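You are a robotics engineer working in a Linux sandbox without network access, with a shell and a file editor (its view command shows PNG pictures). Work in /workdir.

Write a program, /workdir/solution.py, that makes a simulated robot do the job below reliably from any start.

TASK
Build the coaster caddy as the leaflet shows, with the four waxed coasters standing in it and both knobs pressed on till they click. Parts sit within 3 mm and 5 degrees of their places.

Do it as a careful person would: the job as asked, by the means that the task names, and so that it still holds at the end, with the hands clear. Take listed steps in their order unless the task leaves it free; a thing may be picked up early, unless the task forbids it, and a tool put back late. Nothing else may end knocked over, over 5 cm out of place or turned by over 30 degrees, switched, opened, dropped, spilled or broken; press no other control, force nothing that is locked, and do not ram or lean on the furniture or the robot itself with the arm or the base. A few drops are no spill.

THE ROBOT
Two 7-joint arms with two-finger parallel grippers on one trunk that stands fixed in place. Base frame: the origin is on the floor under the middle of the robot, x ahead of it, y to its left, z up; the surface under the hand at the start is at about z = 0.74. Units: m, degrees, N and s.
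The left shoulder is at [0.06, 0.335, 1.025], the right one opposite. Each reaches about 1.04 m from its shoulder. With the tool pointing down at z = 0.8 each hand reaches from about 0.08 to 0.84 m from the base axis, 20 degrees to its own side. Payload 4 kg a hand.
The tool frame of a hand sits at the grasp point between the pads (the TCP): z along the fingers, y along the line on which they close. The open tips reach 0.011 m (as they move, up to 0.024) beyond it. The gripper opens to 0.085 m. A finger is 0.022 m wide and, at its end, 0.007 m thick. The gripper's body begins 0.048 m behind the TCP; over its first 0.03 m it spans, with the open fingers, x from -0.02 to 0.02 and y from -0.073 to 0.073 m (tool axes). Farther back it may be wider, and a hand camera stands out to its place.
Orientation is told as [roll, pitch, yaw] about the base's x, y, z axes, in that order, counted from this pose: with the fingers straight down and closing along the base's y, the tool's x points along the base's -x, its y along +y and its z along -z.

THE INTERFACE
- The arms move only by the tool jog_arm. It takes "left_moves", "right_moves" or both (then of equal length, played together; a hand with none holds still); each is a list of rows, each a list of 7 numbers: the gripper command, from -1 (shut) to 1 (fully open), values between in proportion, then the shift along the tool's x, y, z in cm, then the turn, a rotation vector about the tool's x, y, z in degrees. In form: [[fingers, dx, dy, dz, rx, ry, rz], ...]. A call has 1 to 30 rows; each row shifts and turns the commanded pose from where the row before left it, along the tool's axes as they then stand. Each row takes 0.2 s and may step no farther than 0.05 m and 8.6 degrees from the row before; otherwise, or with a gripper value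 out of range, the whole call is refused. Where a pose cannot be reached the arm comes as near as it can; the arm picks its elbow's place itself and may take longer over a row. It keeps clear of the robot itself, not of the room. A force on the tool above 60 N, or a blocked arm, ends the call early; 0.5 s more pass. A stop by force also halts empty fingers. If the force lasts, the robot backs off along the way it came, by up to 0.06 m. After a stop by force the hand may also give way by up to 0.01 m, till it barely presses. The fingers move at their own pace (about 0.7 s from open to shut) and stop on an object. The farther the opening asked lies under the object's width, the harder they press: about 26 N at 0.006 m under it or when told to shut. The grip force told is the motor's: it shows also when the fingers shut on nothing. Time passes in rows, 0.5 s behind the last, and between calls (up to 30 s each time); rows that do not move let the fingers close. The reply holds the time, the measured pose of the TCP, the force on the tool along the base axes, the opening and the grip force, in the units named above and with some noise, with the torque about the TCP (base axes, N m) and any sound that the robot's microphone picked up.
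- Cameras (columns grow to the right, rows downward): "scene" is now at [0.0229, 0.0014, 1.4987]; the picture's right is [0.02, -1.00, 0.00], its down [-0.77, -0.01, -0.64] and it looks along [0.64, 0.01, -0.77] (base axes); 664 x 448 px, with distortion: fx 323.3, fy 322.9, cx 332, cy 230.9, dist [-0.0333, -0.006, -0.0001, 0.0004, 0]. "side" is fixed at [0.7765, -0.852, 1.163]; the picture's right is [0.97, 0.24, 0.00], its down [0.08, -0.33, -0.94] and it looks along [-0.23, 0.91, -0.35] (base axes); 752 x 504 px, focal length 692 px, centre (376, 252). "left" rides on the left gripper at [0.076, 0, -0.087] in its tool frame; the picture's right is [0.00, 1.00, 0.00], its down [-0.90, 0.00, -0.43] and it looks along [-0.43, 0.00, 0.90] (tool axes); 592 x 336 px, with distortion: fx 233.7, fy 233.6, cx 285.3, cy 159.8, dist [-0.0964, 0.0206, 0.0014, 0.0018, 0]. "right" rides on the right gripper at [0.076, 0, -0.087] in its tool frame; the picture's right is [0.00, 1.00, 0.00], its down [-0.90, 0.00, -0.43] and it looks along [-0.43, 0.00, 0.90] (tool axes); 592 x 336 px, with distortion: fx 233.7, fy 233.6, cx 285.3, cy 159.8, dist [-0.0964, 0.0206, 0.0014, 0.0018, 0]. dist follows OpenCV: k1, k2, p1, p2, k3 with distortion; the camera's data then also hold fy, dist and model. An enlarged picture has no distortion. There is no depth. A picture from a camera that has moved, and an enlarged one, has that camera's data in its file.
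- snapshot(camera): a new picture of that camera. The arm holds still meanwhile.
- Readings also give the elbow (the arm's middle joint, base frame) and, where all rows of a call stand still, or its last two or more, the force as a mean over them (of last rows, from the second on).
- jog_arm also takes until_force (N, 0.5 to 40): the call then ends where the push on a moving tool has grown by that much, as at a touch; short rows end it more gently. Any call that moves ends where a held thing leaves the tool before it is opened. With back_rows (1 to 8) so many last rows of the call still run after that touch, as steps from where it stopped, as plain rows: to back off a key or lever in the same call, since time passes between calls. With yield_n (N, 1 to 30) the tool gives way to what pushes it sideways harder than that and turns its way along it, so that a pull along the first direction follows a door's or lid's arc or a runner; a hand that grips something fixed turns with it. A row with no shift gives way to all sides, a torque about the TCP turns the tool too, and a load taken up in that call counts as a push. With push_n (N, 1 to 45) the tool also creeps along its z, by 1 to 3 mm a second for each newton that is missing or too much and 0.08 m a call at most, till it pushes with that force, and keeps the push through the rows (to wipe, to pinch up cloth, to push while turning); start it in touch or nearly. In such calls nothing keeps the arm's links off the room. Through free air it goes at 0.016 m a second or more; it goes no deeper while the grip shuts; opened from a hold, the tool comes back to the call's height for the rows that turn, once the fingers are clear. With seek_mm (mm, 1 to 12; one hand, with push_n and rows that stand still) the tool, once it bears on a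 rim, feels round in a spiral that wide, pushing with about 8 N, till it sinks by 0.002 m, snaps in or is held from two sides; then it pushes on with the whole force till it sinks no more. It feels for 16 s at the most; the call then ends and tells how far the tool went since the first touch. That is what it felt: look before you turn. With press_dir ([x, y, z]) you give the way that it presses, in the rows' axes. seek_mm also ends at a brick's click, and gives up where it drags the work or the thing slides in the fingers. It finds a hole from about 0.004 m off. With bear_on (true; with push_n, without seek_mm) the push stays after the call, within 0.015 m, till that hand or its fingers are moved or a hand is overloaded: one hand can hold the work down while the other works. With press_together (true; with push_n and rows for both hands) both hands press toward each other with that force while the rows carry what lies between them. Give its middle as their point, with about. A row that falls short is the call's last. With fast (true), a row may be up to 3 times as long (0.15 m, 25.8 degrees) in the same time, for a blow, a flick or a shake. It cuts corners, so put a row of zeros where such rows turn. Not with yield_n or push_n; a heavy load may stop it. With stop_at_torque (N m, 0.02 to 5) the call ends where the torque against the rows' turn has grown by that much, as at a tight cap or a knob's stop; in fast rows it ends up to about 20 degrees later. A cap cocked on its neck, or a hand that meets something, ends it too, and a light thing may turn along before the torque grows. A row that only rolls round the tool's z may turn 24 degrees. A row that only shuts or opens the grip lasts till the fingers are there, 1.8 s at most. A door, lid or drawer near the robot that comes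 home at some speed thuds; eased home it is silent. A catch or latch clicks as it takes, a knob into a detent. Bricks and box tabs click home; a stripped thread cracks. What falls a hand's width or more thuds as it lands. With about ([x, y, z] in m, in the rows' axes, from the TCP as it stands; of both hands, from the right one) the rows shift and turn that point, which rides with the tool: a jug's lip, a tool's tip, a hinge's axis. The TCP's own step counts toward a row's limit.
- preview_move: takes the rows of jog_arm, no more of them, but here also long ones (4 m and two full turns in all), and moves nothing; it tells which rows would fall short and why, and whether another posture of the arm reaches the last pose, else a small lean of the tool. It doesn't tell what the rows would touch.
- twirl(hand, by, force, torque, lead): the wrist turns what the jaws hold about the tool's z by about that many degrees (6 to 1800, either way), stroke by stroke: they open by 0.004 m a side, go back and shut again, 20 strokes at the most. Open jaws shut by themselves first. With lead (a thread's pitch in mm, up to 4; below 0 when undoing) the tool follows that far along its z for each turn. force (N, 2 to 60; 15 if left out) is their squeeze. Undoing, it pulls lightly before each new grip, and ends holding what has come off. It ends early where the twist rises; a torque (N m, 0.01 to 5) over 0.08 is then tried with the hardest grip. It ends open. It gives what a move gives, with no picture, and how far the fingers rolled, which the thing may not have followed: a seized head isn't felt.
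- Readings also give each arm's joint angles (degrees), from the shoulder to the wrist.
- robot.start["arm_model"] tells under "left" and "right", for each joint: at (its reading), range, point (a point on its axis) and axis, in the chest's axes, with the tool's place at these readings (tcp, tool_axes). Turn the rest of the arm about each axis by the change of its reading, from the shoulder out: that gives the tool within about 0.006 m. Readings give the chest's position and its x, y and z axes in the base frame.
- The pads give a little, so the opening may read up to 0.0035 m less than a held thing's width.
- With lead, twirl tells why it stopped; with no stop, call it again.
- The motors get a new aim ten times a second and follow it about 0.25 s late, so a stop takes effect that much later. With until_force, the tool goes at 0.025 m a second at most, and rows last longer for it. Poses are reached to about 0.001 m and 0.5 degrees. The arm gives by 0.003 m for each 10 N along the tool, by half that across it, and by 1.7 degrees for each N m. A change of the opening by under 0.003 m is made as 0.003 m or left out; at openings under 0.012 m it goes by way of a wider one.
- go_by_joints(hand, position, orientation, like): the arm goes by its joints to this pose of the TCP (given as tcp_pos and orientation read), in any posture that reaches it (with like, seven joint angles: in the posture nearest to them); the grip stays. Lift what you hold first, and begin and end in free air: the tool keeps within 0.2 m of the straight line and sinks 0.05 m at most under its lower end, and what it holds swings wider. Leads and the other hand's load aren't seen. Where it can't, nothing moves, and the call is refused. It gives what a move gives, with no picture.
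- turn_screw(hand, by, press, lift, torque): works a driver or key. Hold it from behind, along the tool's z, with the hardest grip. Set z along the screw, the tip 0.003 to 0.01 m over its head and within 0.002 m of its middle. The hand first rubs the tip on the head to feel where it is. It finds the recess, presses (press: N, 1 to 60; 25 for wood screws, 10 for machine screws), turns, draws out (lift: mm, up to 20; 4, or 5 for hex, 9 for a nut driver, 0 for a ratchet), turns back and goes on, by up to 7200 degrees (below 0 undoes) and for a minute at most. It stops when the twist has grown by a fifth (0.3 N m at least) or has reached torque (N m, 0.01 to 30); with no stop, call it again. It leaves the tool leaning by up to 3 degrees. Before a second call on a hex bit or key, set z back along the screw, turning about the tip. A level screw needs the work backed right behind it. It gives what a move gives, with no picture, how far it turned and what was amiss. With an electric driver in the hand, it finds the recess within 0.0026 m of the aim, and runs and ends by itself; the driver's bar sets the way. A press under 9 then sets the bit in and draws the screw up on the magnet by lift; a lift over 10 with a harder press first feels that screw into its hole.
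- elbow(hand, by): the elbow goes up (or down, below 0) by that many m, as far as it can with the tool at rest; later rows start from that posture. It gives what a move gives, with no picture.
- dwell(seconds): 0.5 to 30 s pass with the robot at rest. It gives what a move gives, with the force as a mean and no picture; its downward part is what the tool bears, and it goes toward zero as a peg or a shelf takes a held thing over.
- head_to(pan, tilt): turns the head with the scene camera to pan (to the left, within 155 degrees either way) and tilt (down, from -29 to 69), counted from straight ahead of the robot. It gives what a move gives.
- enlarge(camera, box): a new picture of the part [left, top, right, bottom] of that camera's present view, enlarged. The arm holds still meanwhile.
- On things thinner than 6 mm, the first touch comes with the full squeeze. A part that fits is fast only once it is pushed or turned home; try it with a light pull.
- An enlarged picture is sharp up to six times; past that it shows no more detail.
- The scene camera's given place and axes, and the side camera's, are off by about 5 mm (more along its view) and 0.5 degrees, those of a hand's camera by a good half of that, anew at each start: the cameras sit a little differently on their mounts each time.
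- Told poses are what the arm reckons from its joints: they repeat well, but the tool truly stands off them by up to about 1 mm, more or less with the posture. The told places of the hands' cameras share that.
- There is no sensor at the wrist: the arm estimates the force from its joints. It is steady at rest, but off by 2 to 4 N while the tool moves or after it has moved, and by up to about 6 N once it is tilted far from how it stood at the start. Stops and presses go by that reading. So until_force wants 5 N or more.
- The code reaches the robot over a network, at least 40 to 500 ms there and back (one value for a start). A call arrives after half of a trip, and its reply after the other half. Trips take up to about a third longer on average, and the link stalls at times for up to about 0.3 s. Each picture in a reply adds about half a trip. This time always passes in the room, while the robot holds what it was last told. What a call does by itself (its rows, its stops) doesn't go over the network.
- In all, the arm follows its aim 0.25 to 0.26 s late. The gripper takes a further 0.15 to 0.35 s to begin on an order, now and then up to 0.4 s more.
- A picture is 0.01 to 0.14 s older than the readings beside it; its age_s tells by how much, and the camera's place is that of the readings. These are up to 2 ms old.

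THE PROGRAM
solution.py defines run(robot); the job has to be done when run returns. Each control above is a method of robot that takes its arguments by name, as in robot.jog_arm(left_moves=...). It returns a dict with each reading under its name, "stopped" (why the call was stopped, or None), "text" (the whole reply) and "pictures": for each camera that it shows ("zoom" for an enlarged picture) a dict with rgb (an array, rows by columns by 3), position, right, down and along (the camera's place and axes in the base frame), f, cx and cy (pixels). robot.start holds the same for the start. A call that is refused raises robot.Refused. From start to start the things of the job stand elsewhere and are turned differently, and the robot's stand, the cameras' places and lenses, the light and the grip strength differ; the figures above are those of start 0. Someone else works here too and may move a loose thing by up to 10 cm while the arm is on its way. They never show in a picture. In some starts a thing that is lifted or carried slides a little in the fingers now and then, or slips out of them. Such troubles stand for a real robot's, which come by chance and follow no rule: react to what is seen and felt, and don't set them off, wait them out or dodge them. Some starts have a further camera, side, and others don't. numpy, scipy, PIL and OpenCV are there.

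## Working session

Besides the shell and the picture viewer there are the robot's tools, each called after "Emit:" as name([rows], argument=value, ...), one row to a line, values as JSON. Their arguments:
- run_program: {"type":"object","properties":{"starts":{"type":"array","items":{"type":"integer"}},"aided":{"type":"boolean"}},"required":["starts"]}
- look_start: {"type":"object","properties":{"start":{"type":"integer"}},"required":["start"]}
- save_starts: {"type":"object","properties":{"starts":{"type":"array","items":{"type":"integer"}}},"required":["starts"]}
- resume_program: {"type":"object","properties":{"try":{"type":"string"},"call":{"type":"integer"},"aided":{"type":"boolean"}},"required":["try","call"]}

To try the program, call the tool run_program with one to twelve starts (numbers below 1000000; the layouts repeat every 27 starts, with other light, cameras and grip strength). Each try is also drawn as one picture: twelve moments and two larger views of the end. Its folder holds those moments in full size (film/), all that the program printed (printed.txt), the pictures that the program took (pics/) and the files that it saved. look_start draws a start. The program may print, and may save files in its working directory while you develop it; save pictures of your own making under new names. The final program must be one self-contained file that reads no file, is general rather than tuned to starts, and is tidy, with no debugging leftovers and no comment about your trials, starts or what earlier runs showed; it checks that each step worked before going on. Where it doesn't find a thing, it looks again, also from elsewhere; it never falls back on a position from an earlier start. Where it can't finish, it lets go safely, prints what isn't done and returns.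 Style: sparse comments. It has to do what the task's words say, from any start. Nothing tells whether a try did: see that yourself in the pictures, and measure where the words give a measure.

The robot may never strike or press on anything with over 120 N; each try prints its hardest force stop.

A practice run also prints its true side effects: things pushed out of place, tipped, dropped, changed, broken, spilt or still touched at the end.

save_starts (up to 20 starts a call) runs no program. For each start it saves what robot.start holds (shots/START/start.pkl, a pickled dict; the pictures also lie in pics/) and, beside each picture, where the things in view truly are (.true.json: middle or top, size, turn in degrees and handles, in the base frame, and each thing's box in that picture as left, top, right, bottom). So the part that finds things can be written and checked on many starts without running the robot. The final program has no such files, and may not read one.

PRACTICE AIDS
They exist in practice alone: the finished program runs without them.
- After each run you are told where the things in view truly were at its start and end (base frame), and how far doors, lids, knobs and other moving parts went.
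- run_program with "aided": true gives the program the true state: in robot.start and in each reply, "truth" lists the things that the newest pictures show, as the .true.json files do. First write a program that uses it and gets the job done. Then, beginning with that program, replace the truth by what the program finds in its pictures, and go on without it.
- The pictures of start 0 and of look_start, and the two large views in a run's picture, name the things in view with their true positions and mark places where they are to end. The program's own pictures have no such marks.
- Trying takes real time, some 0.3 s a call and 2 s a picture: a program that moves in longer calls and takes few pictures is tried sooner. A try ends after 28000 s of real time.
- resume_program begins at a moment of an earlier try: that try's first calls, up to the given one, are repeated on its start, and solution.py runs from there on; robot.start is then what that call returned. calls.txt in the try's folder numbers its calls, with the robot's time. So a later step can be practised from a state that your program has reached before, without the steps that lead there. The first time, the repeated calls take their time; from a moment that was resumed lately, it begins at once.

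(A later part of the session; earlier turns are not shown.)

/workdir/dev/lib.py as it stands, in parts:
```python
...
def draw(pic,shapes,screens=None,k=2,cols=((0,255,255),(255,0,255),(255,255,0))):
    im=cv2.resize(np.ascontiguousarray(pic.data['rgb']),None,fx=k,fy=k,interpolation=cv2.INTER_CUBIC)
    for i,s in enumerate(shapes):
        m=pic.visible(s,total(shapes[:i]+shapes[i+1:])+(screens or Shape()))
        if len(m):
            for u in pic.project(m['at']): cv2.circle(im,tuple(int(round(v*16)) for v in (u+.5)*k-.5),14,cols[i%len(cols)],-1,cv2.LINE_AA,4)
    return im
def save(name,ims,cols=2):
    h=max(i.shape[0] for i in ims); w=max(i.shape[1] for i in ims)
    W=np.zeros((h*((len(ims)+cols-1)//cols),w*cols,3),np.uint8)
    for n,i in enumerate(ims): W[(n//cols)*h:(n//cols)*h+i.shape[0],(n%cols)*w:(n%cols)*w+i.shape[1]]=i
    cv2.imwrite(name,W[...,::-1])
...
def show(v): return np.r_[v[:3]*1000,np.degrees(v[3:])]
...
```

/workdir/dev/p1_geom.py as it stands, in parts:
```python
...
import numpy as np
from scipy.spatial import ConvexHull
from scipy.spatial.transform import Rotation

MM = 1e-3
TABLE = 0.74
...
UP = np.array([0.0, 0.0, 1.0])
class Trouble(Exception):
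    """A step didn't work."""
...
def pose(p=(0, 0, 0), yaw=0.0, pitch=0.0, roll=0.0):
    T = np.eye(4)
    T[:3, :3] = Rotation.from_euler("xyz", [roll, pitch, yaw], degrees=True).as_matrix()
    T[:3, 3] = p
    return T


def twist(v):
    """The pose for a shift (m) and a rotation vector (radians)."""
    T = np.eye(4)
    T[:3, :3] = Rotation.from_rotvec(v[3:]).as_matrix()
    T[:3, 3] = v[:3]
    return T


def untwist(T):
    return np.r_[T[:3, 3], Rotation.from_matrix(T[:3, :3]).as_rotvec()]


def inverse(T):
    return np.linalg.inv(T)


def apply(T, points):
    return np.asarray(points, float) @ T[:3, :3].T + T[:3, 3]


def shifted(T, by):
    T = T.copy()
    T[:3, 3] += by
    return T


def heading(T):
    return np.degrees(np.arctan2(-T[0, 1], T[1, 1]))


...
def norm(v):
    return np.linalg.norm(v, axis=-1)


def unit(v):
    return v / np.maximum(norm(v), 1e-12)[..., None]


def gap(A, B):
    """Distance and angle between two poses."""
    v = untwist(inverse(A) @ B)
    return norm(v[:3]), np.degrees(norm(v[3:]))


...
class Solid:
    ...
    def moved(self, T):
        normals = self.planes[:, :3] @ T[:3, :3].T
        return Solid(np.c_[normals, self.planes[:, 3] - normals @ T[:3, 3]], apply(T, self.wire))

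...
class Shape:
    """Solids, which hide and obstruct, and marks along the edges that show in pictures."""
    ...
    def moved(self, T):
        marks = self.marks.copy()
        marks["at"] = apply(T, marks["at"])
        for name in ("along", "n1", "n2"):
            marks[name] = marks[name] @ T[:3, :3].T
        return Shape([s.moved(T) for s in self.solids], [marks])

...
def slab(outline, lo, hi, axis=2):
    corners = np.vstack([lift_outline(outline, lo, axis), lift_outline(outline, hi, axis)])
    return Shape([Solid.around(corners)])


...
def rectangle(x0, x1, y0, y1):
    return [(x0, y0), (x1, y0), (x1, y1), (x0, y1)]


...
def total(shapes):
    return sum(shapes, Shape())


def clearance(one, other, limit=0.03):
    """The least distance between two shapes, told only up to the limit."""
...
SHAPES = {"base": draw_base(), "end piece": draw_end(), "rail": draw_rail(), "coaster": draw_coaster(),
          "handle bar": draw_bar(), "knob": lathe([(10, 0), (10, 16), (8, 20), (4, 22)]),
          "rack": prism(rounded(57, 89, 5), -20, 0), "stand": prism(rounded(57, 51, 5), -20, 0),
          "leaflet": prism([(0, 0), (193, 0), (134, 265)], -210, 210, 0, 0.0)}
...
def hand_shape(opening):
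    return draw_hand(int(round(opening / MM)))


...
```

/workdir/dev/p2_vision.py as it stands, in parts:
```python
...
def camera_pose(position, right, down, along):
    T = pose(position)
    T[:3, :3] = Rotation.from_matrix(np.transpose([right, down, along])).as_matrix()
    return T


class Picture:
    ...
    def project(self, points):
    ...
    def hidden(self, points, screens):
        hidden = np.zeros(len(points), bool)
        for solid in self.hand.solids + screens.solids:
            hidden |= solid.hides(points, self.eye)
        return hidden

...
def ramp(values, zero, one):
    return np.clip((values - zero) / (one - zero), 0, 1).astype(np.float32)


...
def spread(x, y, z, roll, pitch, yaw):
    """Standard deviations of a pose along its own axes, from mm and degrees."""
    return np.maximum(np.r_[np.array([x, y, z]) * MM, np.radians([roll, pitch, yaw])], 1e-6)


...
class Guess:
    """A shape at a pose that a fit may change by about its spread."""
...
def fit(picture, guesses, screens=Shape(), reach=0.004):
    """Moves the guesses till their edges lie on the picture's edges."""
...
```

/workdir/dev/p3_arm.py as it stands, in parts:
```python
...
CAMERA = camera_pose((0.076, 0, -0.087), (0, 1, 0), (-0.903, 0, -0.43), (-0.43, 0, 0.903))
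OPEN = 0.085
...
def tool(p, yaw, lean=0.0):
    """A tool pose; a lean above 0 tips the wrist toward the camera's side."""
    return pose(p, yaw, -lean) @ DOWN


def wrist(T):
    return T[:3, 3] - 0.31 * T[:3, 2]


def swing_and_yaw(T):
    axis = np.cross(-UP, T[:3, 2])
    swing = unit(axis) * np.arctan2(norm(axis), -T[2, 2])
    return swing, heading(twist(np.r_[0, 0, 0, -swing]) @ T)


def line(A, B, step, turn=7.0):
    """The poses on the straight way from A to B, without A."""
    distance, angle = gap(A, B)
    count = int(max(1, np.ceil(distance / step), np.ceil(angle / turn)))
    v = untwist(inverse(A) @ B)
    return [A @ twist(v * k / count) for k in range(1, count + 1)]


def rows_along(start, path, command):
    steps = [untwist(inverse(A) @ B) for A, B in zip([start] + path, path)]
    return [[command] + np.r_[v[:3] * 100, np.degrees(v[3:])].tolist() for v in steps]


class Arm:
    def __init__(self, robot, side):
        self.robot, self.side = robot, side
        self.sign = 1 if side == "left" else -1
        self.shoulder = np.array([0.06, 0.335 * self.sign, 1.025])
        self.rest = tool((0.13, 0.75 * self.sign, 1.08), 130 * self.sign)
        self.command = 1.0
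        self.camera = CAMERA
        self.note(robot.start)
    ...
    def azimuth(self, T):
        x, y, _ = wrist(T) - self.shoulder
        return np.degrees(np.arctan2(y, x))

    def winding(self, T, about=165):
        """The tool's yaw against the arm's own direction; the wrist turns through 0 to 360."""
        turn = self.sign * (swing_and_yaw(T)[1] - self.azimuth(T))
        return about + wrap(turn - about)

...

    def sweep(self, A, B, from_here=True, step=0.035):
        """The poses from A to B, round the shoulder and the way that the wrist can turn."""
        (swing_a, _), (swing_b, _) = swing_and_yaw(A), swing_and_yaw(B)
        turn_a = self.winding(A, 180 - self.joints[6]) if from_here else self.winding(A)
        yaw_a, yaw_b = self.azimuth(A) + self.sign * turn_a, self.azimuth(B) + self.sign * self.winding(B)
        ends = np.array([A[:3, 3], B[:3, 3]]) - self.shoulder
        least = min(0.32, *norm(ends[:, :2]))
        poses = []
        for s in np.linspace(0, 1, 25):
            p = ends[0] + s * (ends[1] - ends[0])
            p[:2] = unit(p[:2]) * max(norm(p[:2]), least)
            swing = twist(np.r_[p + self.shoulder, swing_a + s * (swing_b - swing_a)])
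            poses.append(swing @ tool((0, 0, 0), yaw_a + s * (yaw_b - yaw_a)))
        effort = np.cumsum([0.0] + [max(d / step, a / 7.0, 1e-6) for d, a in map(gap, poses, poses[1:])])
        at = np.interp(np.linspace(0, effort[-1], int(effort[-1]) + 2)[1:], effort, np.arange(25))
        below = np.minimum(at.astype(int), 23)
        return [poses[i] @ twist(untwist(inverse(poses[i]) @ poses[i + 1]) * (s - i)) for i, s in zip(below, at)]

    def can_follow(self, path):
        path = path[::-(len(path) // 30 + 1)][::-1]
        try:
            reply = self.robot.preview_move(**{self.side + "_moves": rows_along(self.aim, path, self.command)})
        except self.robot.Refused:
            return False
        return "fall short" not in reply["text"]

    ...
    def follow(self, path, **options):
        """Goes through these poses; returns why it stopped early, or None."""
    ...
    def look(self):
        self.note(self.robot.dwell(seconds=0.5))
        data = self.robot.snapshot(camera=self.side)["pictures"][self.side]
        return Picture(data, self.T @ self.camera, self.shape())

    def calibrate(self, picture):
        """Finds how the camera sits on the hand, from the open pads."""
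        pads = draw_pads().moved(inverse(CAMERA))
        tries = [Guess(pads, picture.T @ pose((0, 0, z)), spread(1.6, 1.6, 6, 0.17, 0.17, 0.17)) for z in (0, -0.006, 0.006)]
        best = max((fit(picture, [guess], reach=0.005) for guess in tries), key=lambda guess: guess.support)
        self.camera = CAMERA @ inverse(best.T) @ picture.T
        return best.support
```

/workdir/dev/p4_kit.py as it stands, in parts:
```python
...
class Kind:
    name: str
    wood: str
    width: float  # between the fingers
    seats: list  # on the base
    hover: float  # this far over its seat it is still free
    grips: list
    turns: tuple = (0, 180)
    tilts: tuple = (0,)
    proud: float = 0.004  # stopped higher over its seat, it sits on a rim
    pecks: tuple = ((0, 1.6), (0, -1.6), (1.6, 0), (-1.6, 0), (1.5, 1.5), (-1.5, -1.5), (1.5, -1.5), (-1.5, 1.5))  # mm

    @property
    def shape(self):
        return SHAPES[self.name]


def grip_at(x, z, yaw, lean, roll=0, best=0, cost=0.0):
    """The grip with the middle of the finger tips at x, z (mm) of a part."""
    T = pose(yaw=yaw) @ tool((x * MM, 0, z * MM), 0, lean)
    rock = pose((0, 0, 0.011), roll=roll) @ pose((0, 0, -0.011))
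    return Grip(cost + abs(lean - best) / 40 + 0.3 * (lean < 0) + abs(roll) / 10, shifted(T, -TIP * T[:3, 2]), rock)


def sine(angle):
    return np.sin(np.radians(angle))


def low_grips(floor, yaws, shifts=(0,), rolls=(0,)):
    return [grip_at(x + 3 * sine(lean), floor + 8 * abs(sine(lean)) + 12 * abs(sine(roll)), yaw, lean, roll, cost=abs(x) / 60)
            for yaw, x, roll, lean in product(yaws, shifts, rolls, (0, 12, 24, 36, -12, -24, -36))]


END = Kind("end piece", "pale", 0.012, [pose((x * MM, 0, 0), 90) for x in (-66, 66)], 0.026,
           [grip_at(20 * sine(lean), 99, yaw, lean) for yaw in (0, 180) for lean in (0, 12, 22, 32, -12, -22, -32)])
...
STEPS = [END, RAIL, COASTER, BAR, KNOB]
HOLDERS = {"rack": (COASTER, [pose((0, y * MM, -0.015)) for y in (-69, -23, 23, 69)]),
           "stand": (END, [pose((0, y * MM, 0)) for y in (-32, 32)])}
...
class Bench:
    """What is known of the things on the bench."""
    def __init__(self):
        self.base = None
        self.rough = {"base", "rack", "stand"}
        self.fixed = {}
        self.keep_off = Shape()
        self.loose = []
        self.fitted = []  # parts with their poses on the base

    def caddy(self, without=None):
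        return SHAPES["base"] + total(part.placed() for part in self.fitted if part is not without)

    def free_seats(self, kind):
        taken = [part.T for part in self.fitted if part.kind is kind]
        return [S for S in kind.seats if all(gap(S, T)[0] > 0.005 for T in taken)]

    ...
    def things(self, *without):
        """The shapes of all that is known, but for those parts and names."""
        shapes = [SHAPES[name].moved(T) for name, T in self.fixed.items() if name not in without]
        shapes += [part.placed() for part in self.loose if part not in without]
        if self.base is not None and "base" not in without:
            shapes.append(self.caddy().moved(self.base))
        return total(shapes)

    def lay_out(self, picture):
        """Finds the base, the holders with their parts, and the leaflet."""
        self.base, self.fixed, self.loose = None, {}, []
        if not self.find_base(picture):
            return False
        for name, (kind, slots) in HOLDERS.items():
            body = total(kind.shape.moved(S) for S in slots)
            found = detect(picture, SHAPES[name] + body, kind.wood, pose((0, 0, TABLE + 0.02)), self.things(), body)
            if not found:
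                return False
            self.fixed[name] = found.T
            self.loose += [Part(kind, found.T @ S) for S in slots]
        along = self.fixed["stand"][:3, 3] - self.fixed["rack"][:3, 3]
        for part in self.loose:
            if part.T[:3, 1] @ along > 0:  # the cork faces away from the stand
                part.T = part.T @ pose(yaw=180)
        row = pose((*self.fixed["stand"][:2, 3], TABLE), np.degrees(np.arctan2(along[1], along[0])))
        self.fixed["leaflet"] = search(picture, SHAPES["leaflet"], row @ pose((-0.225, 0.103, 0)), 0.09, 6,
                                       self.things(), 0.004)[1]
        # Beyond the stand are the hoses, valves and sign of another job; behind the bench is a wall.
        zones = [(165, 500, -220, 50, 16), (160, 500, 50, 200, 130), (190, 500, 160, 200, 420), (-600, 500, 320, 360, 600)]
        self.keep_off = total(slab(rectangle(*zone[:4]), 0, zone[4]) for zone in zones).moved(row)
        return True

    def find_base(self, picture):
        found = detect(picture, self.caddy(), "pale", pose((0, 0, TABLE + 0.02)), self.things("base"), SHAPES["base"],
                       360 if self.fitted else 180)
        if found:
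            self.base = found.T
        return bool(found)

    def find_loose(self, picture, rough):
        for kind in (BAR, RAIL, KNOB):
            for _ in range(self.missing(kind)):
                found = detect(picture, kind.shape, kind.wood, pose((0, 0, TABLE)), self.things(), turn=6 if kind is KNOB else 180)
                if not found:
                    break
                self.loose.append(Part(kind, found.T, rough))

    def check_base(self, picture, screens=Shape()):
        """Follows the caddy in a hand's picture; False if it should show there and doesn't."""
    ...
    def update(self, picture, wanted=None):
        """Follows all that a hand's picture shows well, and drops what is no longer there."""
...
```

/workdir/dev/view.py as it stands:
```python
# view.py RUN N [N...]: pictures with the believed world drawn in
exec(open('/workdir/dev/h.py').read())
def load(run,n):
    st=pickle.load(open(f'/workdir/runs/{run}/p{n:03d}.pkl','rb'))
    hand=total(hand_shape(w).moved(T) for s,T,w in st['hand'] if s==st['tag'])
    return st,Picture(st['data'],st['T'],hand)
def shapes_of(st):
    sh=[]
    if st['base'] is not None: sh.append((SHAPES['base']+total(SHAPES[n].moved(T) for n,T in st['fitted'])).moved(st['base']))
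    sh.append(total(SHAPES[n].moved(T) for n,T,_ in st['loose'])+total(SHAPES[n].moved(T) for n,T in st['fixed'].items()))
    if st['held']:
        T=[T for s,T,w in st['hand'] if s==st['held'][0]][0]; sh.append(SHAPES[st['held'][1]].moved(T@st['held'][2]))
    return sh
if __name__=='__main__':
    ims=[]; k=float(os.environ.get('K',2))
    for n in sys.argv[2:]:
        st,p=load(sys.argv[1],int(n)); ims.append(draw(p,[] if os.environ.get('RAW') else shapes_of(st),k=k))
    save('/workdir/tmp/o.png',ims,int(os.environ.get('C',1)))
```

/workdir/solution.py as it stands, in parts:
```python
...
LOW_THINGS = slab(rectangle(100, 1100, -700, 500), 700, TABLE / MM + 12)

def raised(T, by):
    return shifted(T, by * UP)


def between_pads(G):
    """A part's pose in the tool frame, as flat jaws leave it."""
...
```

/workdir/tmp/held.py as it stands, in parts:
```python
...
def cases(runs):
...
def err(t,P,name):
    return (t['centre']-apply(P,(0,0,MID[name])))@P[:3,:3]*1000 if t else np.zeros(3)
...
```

View /workdir/tmp/o2.png

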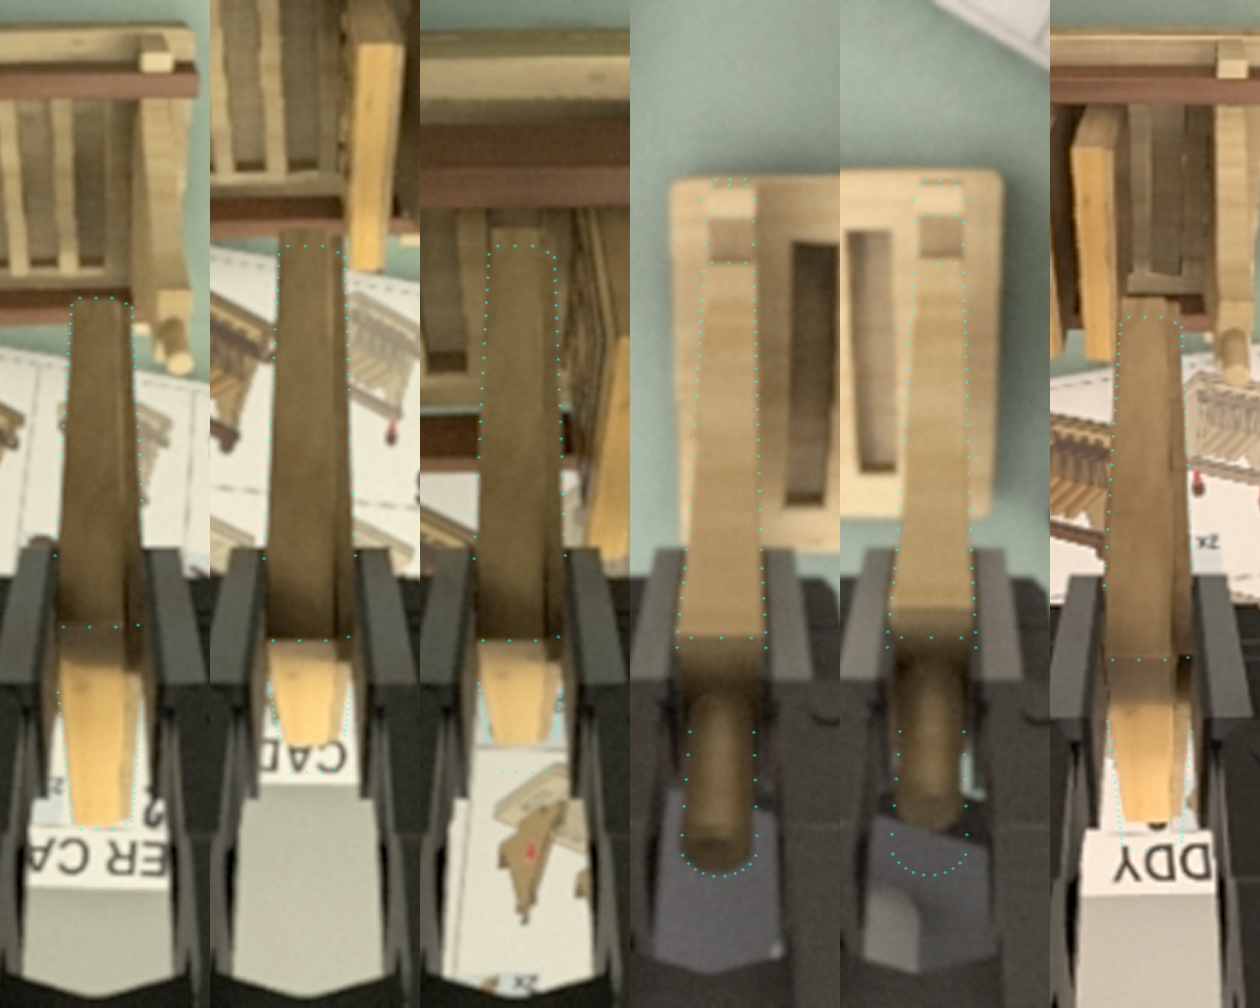

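```bash
cd /workdir
cp -r dev dev_v1
python3 - <<'E'
p='dev/p1_geom.py'; s=open(p).read()
s=s.replace('''from scipy.spatial import ConvexHull
''','''from scipy import ndimage, sparse
from scipy.spatial import ConvexHull
''')
s=s.replace('''def heading(T):''','''def raised(T, by):
    return shifted(T, by * UP)


def heading(T):''')
open(p,'w').write(s)

p='dev/p3_arm.py'; s=open(p).read()
a=s.index("    def sweep(self"); b=s.index("    def can_follow")
s=s[:a]+'''    def turns(self, A, B, shares, from_here):
        """Orientations between those of A and B, the way that the wrist can turn."""
        (swing_a, _), (swing_b, _) = swing_and_yaw(A), swing_and_yaw(B)
        turn_a = self.winding(A, 180 - self.joints[6]) if from_here else self.winding(A)
        yaw_a, yaw_b = self.azimuth(A) + self.sign * turn_a, self.azimuth(B) + self.sign * self.winding(B)
        return [twist(np.r_[0, 0, 0, swing_a + s * (swing_b - swing_a)]) @ tool((0, 0, 0), yaw_a + s * (yaw_b - yaw_a))
                for s in shares]

    def sweep(self, A, B, from_here=True):
        """The poses from A to B, round the shoulder."""
        ends = np.array([A[:3, 3], B[:3, 3]]) - self.shoulder
        shares = np.linspace(0, 1, 25)
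        places = ends[0] + np.outer(shares, ends[1] - ends[0])
        places[:, :2] = unit(places[:, :2]) * np.maximum(norm(places[:, :2]), min(0.32, *norm(ends[:, :2])))[:, None]
        return paced([shifted(R, p + self.shoulder) for R, p in zip(self.turns(A, B, shares, from_here), places)], 0.035)

    def lowest_way(self, A, B, body, relief, from_here):
        """The way from A to over B that keeps a body low over a relief.

        Returns its poses, how many of them lead up to its last roomy place, and its cost.
        """
        fine = self.turns(A, B, np.linspace(0, 1, 9), from_here)
        turns = self.turns(A, B, np.linspace(0, 1, int(8 * gap(*fine[:2])[1] / 7) + 2), from_here)
        frame = pose((*B[:2, 3], 0), heading(relief.frame))
        start = apply(inverse(frame), A[:3, 3])[:2] / STRIDE
        first = np.floor(np.minimum(start, 0)).astype(int) - 22
        size = np.ceil(np.maximum(start, 0)).astype(int) + 23 - first
        places = apply(frame, np.pad((np.moveaxis(np.indices(size), 0, -1) + first) * STRIDE, ((0, 0), (0, 0), (0, 1))))
        level = np.array([relief.levels(apply(R, body.points()), places) for R in turns])
        level[1:-1] = ndimage.maximum_filter(level, (1, 3, 3))[1:-1]
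        roomy = ndimage.maximum_filter(level, (1, 3, 3))
        reach = np.array([norm(places + z[..., None] * UP + wrist(R) - self.shoulder) for R, z in zip(turns, level)])
        toll = 1 + ((level + roomy) / 2 - level.min()) / 0.03 + (np.maximum(abs(reach - 0.51) - 0.15, 0) / 0.02) ** 2
        index = np.arange(level.size).reshape(level.shape)
        links = []
        for move in product((0, 1), (-1, 0, 1), (-1, 0, 1)):
            here, there = (tuple(slice(max(m, 0), n + min(m, 0)) for m, n in zip(way, level.shape)) for way in (-np.array(move), move))
            cost = STRIDE * norm(np.array(move)) * (toll[here] + toll[there]) / 2 + abs(level[here] - level[there])
            links += [np.c_[cost.ravel(), index[there].ravel(), index[here].ravel()]] if any(move) else []
        cost, there, here = np.vstack(links).T
        graph = sparse.csr_matrix((cost, (there.astype(int), here.astype(int))), (level.size,) * 2)
        left, onward = sparse.csgraph.dijkstra(graph, indices=index[(-1, *-first)], return_predecessors=True)
        i, j = np.floor(start).astype(int) - first
        nodes = [min(index[0, i:i + 2, j:j + 2].ravel(), key=lambda node: left[node] + level.flat[node])]
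        while onward[nodes[-1]] >= 0:
            nodes.append(onward[nodes[-1]])
        k, i, j = np.unravel_index(nodes, level.shape)
        need = ndimage.maximum_filter1d(level[k, i, j], 3)
        need[0], need[-1] = max(need[0], A[2, 3]), max(need[-1], B[2, 3])
        count = np.arange(len(nodes))
        z = (need - 0.012 * abs(count[:, None] - count)).max(1)
        way = [shifted(turns[k[n]], places[i[n], j[n]] + z[n] * UP) for n in count]
        rise = line(A, raised(A, z[0] - A[2, 3]), 0.006)
        return rise + way, len(rise) + max(count[roomy[k, i, j] < z + 0.002], default=0) + 1, left[nodes[0]]

'''+s[b:]
s=s.replace('''def rows_along(''','''def paced(poses, step):
    """The same way in even steps, without its first pose."""
    effort = np.cumsum([0.0] + [max(d / step, a / 7.0, 1e-6) for d, a in map(gap, poses, poses[1:])])
    at = np.interp(np.linspace(0, effort[-1], int(effort[-1]) + 2)[1:], effort, np.arange(len(poses)))
    below = np.minimum(at.astype(int), len(poses) - 2)
    return [poses[i] @ twist(untwist(inverse(poses[i]) @ poses[i + 1]) * (s - i)) for i, s in zip(below, at)]


def rows_along(''')
s=s.replace('''class Arm:''','''class Relief:
    """A height map of obstacles round a level frame, each with its margin to the sides."""
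    CELL, HALF, OVER = 0.002, 400, 0.018

    def __init__(self, frame, *groups):
        self.frame = frame
        self.top = np.zeros((2 * self.HALF,) * 2, np.float32)
        for shape, margin in groups:
            top = np.zeros_like(self.top)
            for solid in shape.solids:
                inside = np.zeros(top.shape, np.uint8)
                cv2.fillConvexPoly(inside, cv2.convexHull(self.cells(solid.wire)[:, ::-1].astype(np.int32)), 1)
                i, j = np.nonzero(inside)
                under = apply(frame, np.c_[i - self.HALF, j - self.HALF, 0 * i] * self.CELL)[:, :2]
                roof = solid.planes[solid.planes[:, 2] > 0.05]
                top[i, j] = np.maximum(top[i, j], (-(under @ roof[:, :2].T + roof[:, 3]) / roof[:, 2]).min(1))
            disc = cv2.getStructuringElement(cv2.MORPH_ELLIPSE, (2 * round(margin / self.CELL) + 1,) * 2)
            self.top = np.maximum(self.top, cv2.dilate(top, disc))

    def cells(self, points):
        return np.round(apply(inverse(self.frame), points)[..., :2] / self.CELL).astype(int) + self.HALF

    def levels(self, points, places):
        """How high these points must be lifted to pass over it, when shifted to each of a grid of places."""
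        points = points[np.argsort(points[:, 2])]
        cells = self.cells(points + places[0, 0])
        skip = round(STRIDE / self.CELL)
        rows, columns = (skip * np.arange(n) for n in places.shape[:2])
        level = np.zeros(places.shape[:2])
        for n in np.unique(cells // (2, 2), axis=0, return_index=True)[1]:
            strip = self.top.take(cells[n, 0] + rows, 0, mode="clip").take(cells[n, 1] + columns, 1, mode="clip")
            level = np.maximum(level, strip - points[n, 2])
        return level + self.OVER


class Arm:''')
s=s.replace('''SLACK = ''','''STRIDE = 0.01
SLACK = ''')
open(p,'w').write(s)

p='dev/p4_kit.py'; s=open(p).read()
s=s.replace('''    proud: float = 0.004  # stopped higher over its seat, it sits on a rim
    pecks: tuple = ((0, 1.6), (0, -1.6), (1.6, 0), (-1.6, 0), (1.5, 1.5), (-1.5, -1.5), (1.5, -1.5), (-1.5, 1.5))  # mm
''','''    slope: float = 0.0  # it goes in with one end this much lower
    proud: float = 0.004  # stopped higher over its seat, it isn't home
''')
s=s.replace('''    grips: list
''','''    gates: dict  # heights over the seat (mm) where it may catch, with its play there in x and y (mm)
    grips: list
''')
a=s.index("END = Kind("); b=s.index("STEPS = ")
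s=s[:a]+'''END = Kind("end piece", "pale", 0.012, [pose((x * MM, 0, 0), 90) for x in (-66, 66)], 0.030, {13.5: (0.9, 0.7)},
           [grip_at(20 * sine(lean), 99, yaw, lean) for yaw in (0, 180) for lean in (0, 12, 22, 32, -12, -22, -32)])
RAIL = Kind("rail", "walnut", 0.010, [pose((0, y * MM, 0.016)) for y in (-55, 55)], 0.040,
            {23.5: (9, 0.6), 16: (9, 0.6), 11.5: (0.5, 1.5), 4.5: (0.5, 1.5)},
            low_grips(5, (0, 180), (0, -25, 25), (0, -9, 9, -18, 18)), slope=3.0, proud=0.0018)
COASTER = Kind("coaster", "pale", 0.015, [pose((x * MM, 0, -0.014), 90) for x in (-39, -13, 13, 39)], 0.070,
               {52: (2.3, 9), 14: (0.9, 0.45)},
               [grip_at(x, 80, yaw, lean, best=20) for yaw in (0, 180)
                for x, lean in ((-33, 30), (-35, 20), (-36, 10), (0, 0), (33, -30), (35, -20))], tilts=(0, -2, 2))
BAR = Kind("handle bar", "walnut", 0.026, [pose((0, 0, 0.132))], 0.040, {22: (1.0, 1.0)}, low_grips(2.5, (0, 180), (0, -25, 25)))
KNOB = Kind("knob", "walnut", 0.020, [pose((x * MM, 0, 0.144)) for x in (-66, 66)], 0.034, {10: (0.8, 0.8)},
            low_grips(4, range(0, 360, 30)), turns=tuple(range(0, 360, 30)))
'''+s[b:]
s=s.replace('''        self.keep_off = Shape()
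''','''        self.row = None  # the frame of the line of holders
        self.keep_off = Shape()
''')
s=s.replace('''        row = pose((*self.fixed''','''        self.row = row = pose((*self.fixed''')
s=s.replace('''    def lay_out(self''','''    def relief(self, *without):
        exact = [name for name in ("base", "rack", "stand") if name not in self.rough]
        racked = [part for part in self.loose if part.kind.wood == "pale" and not part.rough]
        others = [item for item in (*self.fixed, "base", *self.loose) if item not in exact + racked]
        return Relief(pose((*self.base[:2, 3], 0), heading(self.base)), (self.things(*others, *without), 0.007),
                      (self.things(*exact, *racked, *without) + self.keep_off + LOW_THINGS, 0.02))

    def lay_out(self''')
s=s.replace('''HOLDERS = {''','''LOW_THINGS = slab(rectangle(-100, 1400, -900, 900), 700, TABLE / MM + 12)
HOLDERS = {''')
open(p,'w').write(s)
E
cat > dev/p5_job.py <<'E'


# ---------------------------------------------------------------- the job

def between_pads(G):
    """A part's pose in the tool frame, as flat jaws leave it."""
    G = G.copy()
    G[1, 3] = 0.0
    side = np.sign(G[1, 1])
    x = unit(G[:3, 0] * [1, 0, 1])
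    G[:3, :3] = np.transpose([x, (0, side, 0), np.cross(x, (0, side, 0))])
    return G


class Odds:
    """Where an opening may lie (mm), judged by the touches that have missed it."""
    GRID = np.moveaxis(np.indices((71, 71)), 0, -1) * 0.2 - 7

    def __init__(self, about, play):
        self.about, self.play = about, np.array(play)
        self.chance = sum(share / size ** 2 * np.exp(-0.5 * (norm(self.GRID) / size) ** 2) for share, size in ((0.85, 0.9), (0.15, 2.4)))

    def missed(self, at):
        self.chance *= 1 - 0.9 * np.prod(ramp(abs(self.GRID + self.about - at) - self.play, 0.3, -0.3), -1)

    def best(self):
        hit = ndimage.gaussian_filter(ndimage.uniform_filter(self.chance, (self.play * 10).astype(int) | 1, mode="constant"), 2)
        return self.about + self.GRID[np.unravel_index((hit * (1 - 1e-3 * norm(self.GRID))).argmax(), hit.shape)]


@dataclass
class Plan:
    arm: Arm
    part: Part
    grip: Grip
    seat: np.ndarray  # the part on the base
    tilt: float
    cost: float

    def take(self):
        return self.part.T @ self.grip.rock @ self.grip.T


class Job:
    def __init__(self, robot):
        self.robot = robot
        self.arms = [Arm(robot, side) for side in ("left", "right")]
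        self.bench = Bench()
        self.held = None  # (arm, part, the part's pose in the tool frame)
        self.offsets = {}  # where the last part went in, for each arm and grip

    # -------- moving

    def route(self, arm, A, B):
        """A path for the open hand that rises from A, no higher than it must, and ends straight over B."""
        obstacles = self.bench.things() + self.bench.keep_off + LOW_THINGS
        for level in min(A[2, 3], B[2, 3]) + np.arange(0, 0.31, 0.025):
            start, end = (raised(T, max(0.0, level - T[2, 3])) for T in (A, B))
            across = arm.sweep(start, end)
            if all(clearance(hand_shape(OPEN).moved(T), obstacles) >= 0.03 for T in [across[-1], start] + across[:-1]):
                return line(A, start, 0.02), across
        raise Trouble("there is no free way for the hand")

    def make_way(self, arm):
        for other in self.arms:
            if other is not arm:
                self.park(other)

    def travel(self, arm, B):
        rise, across = self.route(arm, arm.aim, B)
        self.move(arm, rise)
        arm.command = 1.0
        self.move(arm, across)

    def move(self, arm, path, **options):
        stopped = arm.follow(path, **options)
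        self.check_hold()
        if stopped:
            raise Trouble(f"the {arm.side} hand was stopped: {stopped}")

    def park(self, arm):
        if gap(arm.T, arm.rest)[0] < 0.03:
            return
        if self.bench.row is None:
            up = raised(arm.aim, max(0.0, 1.08 - arm.T[2, 3]))
            self.move(arm, line(arm.aim, up, 0.03) + arm.sweep(up, arm.rest))
        else:
            self.travel(arm, arm.rest)

    def check_hold(self):
        if self.held and self.held[0].width < self.held[1].kind.width - 0.005:
            name, self.held = self.held[1].kind.name, None
            raise Trouble(f"the {name} slipped out")

    # -------- looking

    def overview(self, pan=-8, tilt=56):
        for arm in self.arms:
            self.park(arm)
        self.robot.head_to(pan=pan, tilt=tilt)
        whole = Picture(self.robot.snapshot(camera="scene")["pictures"]["scene"])
        corners = whole.project(np.array([(0.18, 0.38, TABLE), (0.18, -0.6, TABLE), (0.8, 0.45, 1.03), (0.95, -0.5, 1.0)]))
        box = np.clip([corners.min(0), corners.max(0)], 0, whole.size).astype(int).ravel().tolist()
        return Picture(self.robot.enlarge(camera="scene", box=box)["pictures"]["zoom"])

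    def survey(self):
        for arm in self.arms:
            arm.calibrate(Picture(self.robot.start["pictures"][arm.side], arm.T @ CAMERA))
        for pan, tilt in ((-8, 56), (5, 50), (-20, 62)):
            picture = self.overview(pan, tilt)
            if self.bench.lay_out(picture):
                self.bench.find_loose(picture, True)
                return
        raise Trouble("the kit wasn't found")

    # -------- planning

    def seat_choices(self, kind):
        seats = self.bench.free_seats(kind)
        done = [part.T for part in self.bench.fitted if part.kind is kind]
        if kind is COASTER:  # along the row, all facing one way
            seats = [min(seats, key=lambda S: min(gap(S, T)[0] for T in done))] if done else [seats[0], seats[-1]]
        far = max(seats, key=lambda S: gap(self.bench.base @ S, self.bench.fixed["stand"])[0])
        for S, turn, tilt in product(seats, kind.turns, kind.tilts):
            seat = S @ pose(yaw=turn)
            wrong_way = kind is COASTER and bool(done) and gap(seat, done[0])[1] > 90
            yield seat, tilt, 5.0 * wrong_way + 1.0 * (kind is END and S is not far) + abs(tilt) / 20

    def goal(self, plan):
        return self.bench.base @ plan.seat @ pose(roll=plan.tilt)

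    def room(self, T, opening, obstacles):
        """How much room the hand has at T and straight over it."""
        return min(clearance(hand_shape(opening).moved(raised(T, z)), obstacles, 0.012) for z in (0, 0.015, 0.035, 0.06, 0.1, 0.15))

    def plans(self, part):
        """The ways to fit this part."""
        bench, kind = self.bench, part.kind
        around = bench.things(part) + bench.keep_off
        strain = lambda arm, T: max(arm.strain(T), arm.strain(raised(T, 0.08)))
        found = []
        for arm, grip in product(self.arms, kind.grips):
            take = part.T @ grip.rock @ grip.T
            cost = grip.cost + strain(arm, take) ** 2
            cost += gap(arm.T, take)[0] / 2 + abs(arm.winding(take) - 180 + arm.joints[6]) / 900
            for seat, tilt, seat_cost in self.seat_choices(kind) if strain(arm, take) <= 1.1 else []:
                plan = Plan(arm, part, grip, seat, tilt, cost + seat_cost)
                put = self.goal(plan) @ grip.T
                plan.cost += strain(arm, put) ** 2 + abs(arm.winding(put) - arm.winding(take)) / 600
                if strain(arm, put) <= 1.1:
                    found.append(plan)
        rooms, best = {}, []
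        for plan in sorted(found, key=lambda plan: plan.cost):
            if len(best) >= 6 and plan.cost > sorted(p.cost for p in best)[5]:
                break
            if plan.grip not in rooms:
                rooms[plan.grip] = self.room(plan.take(), kind.width + 0.016, around)
            if rooms[plan.grip] > 0.001:
                room = self.room(self.goal(plan) @ plan.grip.T, kind.width + 0.004, around)
                plan.cost += 3 * (1 - rooms[plan.grip] / 0.012) ** 2 + 3 * (1 - room / 0.012) ** 2
                best += [plan] if room > -0.004 else []
        return best

    def carry_way(self, arm, part, G, A, B, from_here=True):
        body = hand_shape(part.kind.width) + part.kind.shape.moved(G)
        return arm.lowest_way(A, B, body, self.bench.relief(part), from_here)

    def choose(self, kind):
        parts = [part for part in self.bench.loose if part.kind is kind]
        if kind.wood == "pale":  # from the open end of their holder
            parts = [min(parts, key=lambda part: gap(part.T, self.bench.base)[0])]
        routed = []
        for plan in sorted((plan for part in parts for plan in self.plans(part)), key=lambda plan: plan.cost)[:12]:
            if len(routed) >= 3 and plan.cost + 0.3 > min(other.cost for other, _ in routed):
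                break
            hover = raised(self.goal(plan) @ plan.grip.T, kind.hover)
            on, _, toll = self.carry_way(plan.arm, plan.part, inverse(plan.grip.T), plan.take(), hover, False)
            plan.cost += 2 * max(map(plan.arm.strain, on)) ** 2 + toll / 3
            routed.append((plan, on))
        for plan, on in sorted(routed, key=lambda pair: pair[0].cost):
            arm, take = plan.arm, plan.take()
            self.make_way(arm)
            rise, across = self.route(arm, arm.aim, raised(take, 0.06))
            if arm.can_follow(rise + across + [take] + on + [self.goal(plan) @ plan.grip.T]):
                return plan
        raise Trouble(f"the {kind.name} can't be reached")

    # -------- the steps

    def approach(self, kind):
        """Brings a hand over a part of this kind that it has just seen."""
        for _ in range(4):
            if not any(part.kind is kind for part in self.bench.loose):
                self.look_for(kind)
            plan = self.choose(kind)
            before = plan.part.T
            self.travel(plan.arm, raised(plan.take(), 0.06))
            if not self.bench.update(plan.arm.look(), plan.part):
                self.look_for_base()
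            elif plan.part in self.bench.loose and gap(before, plan.part.T)[0] < 0.03:
                around = self.bench.things(plan.part) + self.bench.keep_off
                if self.room(plan.take(), kind.width + 0.016, around) > 0.0:
                    return plan
        raise Trouble(f"no {kind.name} was found to take")

    def look_for(self, kind):
        self.bench.find_loose(self.overview(), True)
        if not any(part.kind is kind for part in self.bench.loose):
            raise Trouble(f"no {kind.name} was found")

    def look_for_base(self):
        if not self.bench.find_base(self.overview()):
            raise Trouble("the base wasn't found")
        self.bench.rough.add("base")

    def take(self, plan):
        arm, part = plan.arm, plan.part
        T = plan.take()
        arm.command = 2 * (part.kind.width + 0.016) / OPEN - 1
        over = raised(T, arm.T[2, 3] - T[2, 3])
        self.move(arm, line(arm.aim, over, 0.01) + [over] * 3)
        self.move(arm, line(over, T, 0.005), until_force=10)
        arm.grip(0.0)
        if not -0.004 < arm.width - part.kind.width < 0.002:
            raise Trouble(f"the fingers didn't close on the {part.kind.name}")
        self.bench.loose.remove(part)
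        G = inverse(arm.T) @ part.T @ plan.grip.rock
        if part.kind is KNOB:
            G[1, 3] = 0.0
        self.held = (arm, part, G if part.kind is KNOB else between_pads(G))

    def sight(self):
        """Measures the held part and the caddy in one picture."""
        arm, part, G = self.held
        picture = arm.look()
        self.check_hold()
        P = follow_slide(picture, part.kind.shape, arm.T @ G, arm.T, self.bench.things())
        self.held = (arm, part, inverse(arm.T) @ P)
        if not self.bench.check_base(picture, part.kind.shape.moved(P)):
            raise Trouble("the caddy isn't where it was")

    def seating(self, plan, height, offset=(0, 0)):
        """The tool pose that holds the part at this height over its seat."""
        _, part, G = self.held
        slope = part.kind.slope * np.clip(height / 0.007, 0, 1) * np.sign(plan.grip.T[0, 3] + 1e-6)
        goal = self.bench.base @ plan.seat @ pose((*np.multiply(offset, MM), height), 0, slope, plan.tilt)
        T = goal @ inverse(G if part.kind is KNOB else between_pads(G))
        return shifted(T, goal[:3, 3] - (T @ G)[:3, 3])

    def standing(self, plan):
        """The held part's offset from its seat (mm) and its height over it."""
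        arm, _, G = self.held
        at = apply(inverse(self.bench.base @ plan.seat), (arm.T @ G)[:3, 3])
        return at[:2] / MM, at[2]

    def carry(self, plan):
        """Brings the held part over its seat, with a look before the narrow stretch."""
        arm, part = plan.arm, plan.part
        for leg in range(6):
            hover = self.seating(plan, part.kind.hover)
            distance, angle = gap(arm.T, hover)
            if leg and distance < 0.008 and angle < 8:
                return
            way, roomy, _ = self.carry_way(arm, part, self.held[2], arm.aim, hover)
            if leg == 0 and roomy < len(way):
                self.move(arm, way[:roomy])
            else:
                self.move(arm, way[:roomy])
                self.move(arm, paced([arm.aim] + way[roomy:] + [hover], 0.005), until_force=9)
            self.sight()
        raise Trouble(f"the {part.kind.name} didn't get over its place")

    def feel_in(self, plan):
        """Lowers the held part; where it catches, tries likely places round about. True once it is home."""
        arm, kind = plan.arm, plan.part.kind
        gates = np.array(list(kind.gates)) * MM
        wanted = self.offsets.get((arm, plan.grip), np.zeros(2)) * (kind is COASTER)
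        aimed, height, caught, odds = wanted, kind.hover, np.inf, None
        for _ in range(45):
            last = max([-0.002, *gates[gates + 0.004 < height] + 0.0025])
            steps = [height]
            while steps[-1] > last:
                near = any(-0.004 < steps[-1] - gate < 0.005 for gate in (*gates, 0.0))
                steps.append(max(last, steps[-1] - (0.0012 if near else 0.004)))
            down = [self.seating(plan, z, aimed) for z in steps]
            lift = raised(arm.aim, max(0.0, down[0][2, 3] - arm.aim[2, 3]))
            stopped = arm.follow([lift] + line(lift, down[0], 0.002, 1) + down, until_force=7)
            self.check_hold()
            at, height = self.standing(plan)
            if height < kind.proud:
                self.offsets[arm, plan.grip] = at
                return True
            if stopped or height > last + 0.002:
                if height < caught - 0.0025:
                    caught, odds = height, Odds(wanted, kind.gates[min(kind.gates, key=lambda gate: abs(gate - height / MM))])
                if height < caught + 0.002:
                    odds.missed(at)
                wanted = odds.best()
                height += 0.0025
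            aimed = wanted + np.clip(0.6 * (aimed - at), -1, 1)
        return False

    def insert(self, plan):
        for _ in range(3):
            self.carry(plan)
            if self.feel_in(plan):
                if plan.part.kind is KNOB:
                    self.press(plan.arm)
                return
            self.move(plan.arm, line(plan.arm.aim, self.seating(plan, plan.part.kind.hover), 0.004))
        raise Trouble(f"the {plan.part.kind.name} didn't go home")

    def press(self, arm):
        for force in (12, 22, 30):
            if "snap" not in arm.reply["text"]:
                arm.follow(line(arm.aim, raised(arm.aim, -0.0004 * force), 0.001), until_force=force)
        return "snap" in arm.reply["text"]

    def let_go(self, plan):
        arm, part, _ = self.held
        self.held = None
        arm.grip(part.kind.width + (0.005 if part.kind is COASTER else 0.012))
        part.T = plan.seat
        self.bench.fitted.append(part)
        self.move(arm, line(arm.aim, raised(arm.aim, 0.07), 0.008))

    def confirm(self, plan):
        plan.arm.grip(0.05)
        picture = plan.arm.look()
        self.bench.check_base(picture)
        screens = self.bench.things("base") + self.bench.caddy(plan.part).moved(self.bench.base)
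        guess = Guess(plan.part.kind.shape, self.bench.base @ plan.seat, spread(0.7, 0.7, 4, 0.5, 1, 0.5))
        fit(picture, [guess], screens, 0.004)
        return guess

    def fit_one(self, kind):
        plan = self.approach(kind)
        self.take(plan)
        self.insert(plan)
        self.let_go(plan)
        self.confirm(plan)

    def build(self):
        self.survey()
        for kind in STEPS:
            while self.bench.free_seats(kind):
                self.fit_one(kind)
        for arm in self.arms:
            self.park(arm)


def run(robot):
    job = Job(robot)
    try:
        job.build()
    except Trouble as trouble:
        print("Not done:", trouble)
E
cat >> dev/p2_vision.py <<'E'


def follow_slide(picture, shape, P, tool_pose, screens):
    """The pose of a part that was last known at P between the pads, and may have slid down or turned there."""
    across = tool_pose[:3, 1]
    down = unit(across * across[2] - UP)
    pad = camera_pose(apply(tool_pose, (0, 0, 0.014)), np.cross(across, -down), across, -down)
    local = shape.moved(inverse(pad) @ P)
    turns = (0,) if len(shape.solids) == 1 and shape.solids[0].radius < 0.02 else (0, -3, 3, -6, 6, -9, 9, -13, 13)
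    tries = []
    for z, pitch in product((0, -3.5, -7, -11, 3.5), turns):
        guess = Guess(local, pad @ pose((0, 0, z * MM), pitch=pitch), spread(1, 0.4, 3, 0.4, 2 * (len(turns) > 1), 0.3))
        fit(picture, [guess], screens, 0.002)
        x, _, z, _, pitch, _ = untwist(inverse(pad) @ guess.T)
        guess.moved = norm(apply(guess.T, local.points()) - apply(pad, local.points())).max() > 0.003
        guess.score = guess.match - guess.moved * (0.03 + 0.01 * (x / MM) ** 2 + 0.004 * abs(np.degrees(pitch)) + 15 * max(z, 0))
        tries.append(guess)
    best = max(tries, key=lambda guess: guess.score)
    if not best.moved:
        best = fit(picture, [Guess(local, pad, spread(0, 0.4, 0, 0.3, 0, 0.3))], screens, 0.002)
    return best.T @ inverse(pad) @ P
E
cat > tmp/held3.py <<'E'
exec(open("/workdir/tmp/held.py").read().split("\nif __name__")[0])
for run,n,st,p,name,T,G0,t in cases(sys.argv[1:]):
    sh=shapes_of(st); t0=time.time()
    P=follow_slide(p,SHAPES[name],T@G0,T,total(sh[:-1]))
    d=show(untwist(inverse(T@G0)@P)); e0=err(t,T@G0,name); e=err(t,P,name)
    if abs(d[[0,2,4]]).max()>0.2 or abs(e0).max()>2: print(run[-2:],n,name,'G0err',np.round(e0,1),'moved',np.round(d,1),'err',np.round(e,1),'%.0fs'%(time.time()-t0),flush=True)
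    else: print('.',end='')
E
(python3 tmp/held3.py 020_start7 020_start10 > tmp/a.txt &  python3 tmp/held3.py 020_start8 020_start4 017_start3 017_start5 > tmp/b.txt; wait); cat tmp/a.txt tmp/b.txt | sed 's/  */ /g'
```

```text
.................t7 223 coaster G0err [-3. -0.2 -3.3] moved [-5.2 -0.5 -3.9 -0.2 3.8 0.2] err [-1. 0.1 0.6] 1s
t7 228 coaster G0err [-2.8 -0.2 -3. ] moved [-5.7 -0.2 -3.6 -0.1 3.7 0.2] err [-0.3 -0. 0.7] 1s
t7 232 coaster G0err [-3. 0.4 -3. ] moved [-6. -0.4 -3.5 -0.3 4.1 0.1] err [-0.4 0.5 0.5] 1s
...t7 299 knob G0err [ 0.8 -1.3 0.5] moved [ 0.3 0.2 0. -0. 0. 0. ] err [ 0.4 -1.5 0.5] 0s
t7 303 knob G0err [ 1.1 -1.2 0.1] moved [ 0.4 0.2 -0. -0. 0. 0. ] err [ 0.7 -1.4 0.1] 0s
....10 62 rail G0err [ 0.9 0.4 -0.3] moved [ 1.5 -0.1 -5.5 0. -2.8 -0.1] err [0.2 0.4 5.2] 1s
..10 91 rail G0err [ 1.5 -0.2 0.7] moved [ 1.6 -0.1 -3.7 0. -3.8 -0.1] err [ 0.9 -0.2 4.4] 1s
..10 139 coaster G0err [-2.5 -0.2 -3.8] moved [ 1.1 -0.2 -7.3 -0. -0.5 -0.1] err [-3.2 0. 3.5] 1s
10 144 coaster G0err [-2.4 0.3 -4. ] moved [-4.7 -0.2 -4. -0.1 4. 0. ] err [-1. 0.4 0.1] 1s
10 157 coaster G0err [-7.7 -0.5 -5.3] moved [-15.2 -0.2 -5.3 -0. 10. -0. ] err [-0.9 -0.3 0.5] 1s
10 170 coaster G0err [-12.9 -0.4 -7.4] moved [-24.3 -0.3 -4.1 -0.1 14. 0. ] err [ 0.4 -0.2 -1.9] 1s
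..t8 39 end piece G0err [-0.1 -0.2 -7.1] moved [-0.2 -0.4 -6.5 -0.2 0.1 -0. ] err [ 0. -0. -0.6] 1s
t8 43 end piece G0err [ 0.8 -0. -7.3] moved [-0.8 -0.5 -5.4 -0.3 0.7 -0. ] err [ 0.8 0.1 -1.9] 1s
t8 56 end piece G0err [ 0.4 0.1 -7.2] moved [ 0. -0.5 -4.9 -0.3 0.3 -0. ] err [ 0. 0.3 -2.3] 1s
t8 69 end piece G0err [ 0.4 0. -6.4] moved [ 0.2 -0.8 -5.1 -0.4 0.1 -0. ] err [ 0.1 0.4 -1.3] 1s
.......t3 65 rail G0err [2.1 0. 0.2] moved [-0. 0.1 -0. -0. -0. 0. ] err [ 2.1 -0. 0.2] 1s
..t3 101 rail G0err [ 1. -0.5 1.7] moved [-2. 0.1 0.8 -0. 8.4 -0. ] err [ 1.3 -0.6 1.2] 1s
...........t3 270 knob G0err [2.2 1.3 0. ] moved [-0.1 0.2 -0. 0. 0. 0. ] err [2.4 1.1 0. ] 0s
..........
```

```bash
cd /workdir; cat > tmp/held2.py <<'E'
exec(open("/workdir/tmp/held.py").read().split("\nif __name__")[0])
want={('020_start10',62),('020_start10',91),('020_start10',139),('017_start3',101),('020_start8',56),('020_start7',303)}
ims=[]
for run,n,st,p,name,T,G0,t in cases(['020_start10','020_start8','017_start3','020_start7']):
    if (run,n) not in want: continue
    k=3; sh=shapes_of(st)
    P=follow_slide(p,SHAPES[name],T@G0,T,total(sh[:-1]))
    a=draw(p,[SHAPES[name].moved(P)],k=k,cols=((255,0,255),))[:, 250*k:320*k]; b=draw(p,[SHAPES[name].moved(T@G0)],k=k)[:,250*k:320*k]
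    ims.append(np.clip(255*((0.5*a+0.5*b)/255)**0.7,0,255).astype(np.uint8)); print(run,n)
save('/workdir/tmp/o2.png',ims,6)
E
python3 tmp/held2.py
```

```text
020_start10 62
020_start10 91
020_start10 139
020_start8 56
017_start3 101
020_start7 303
```

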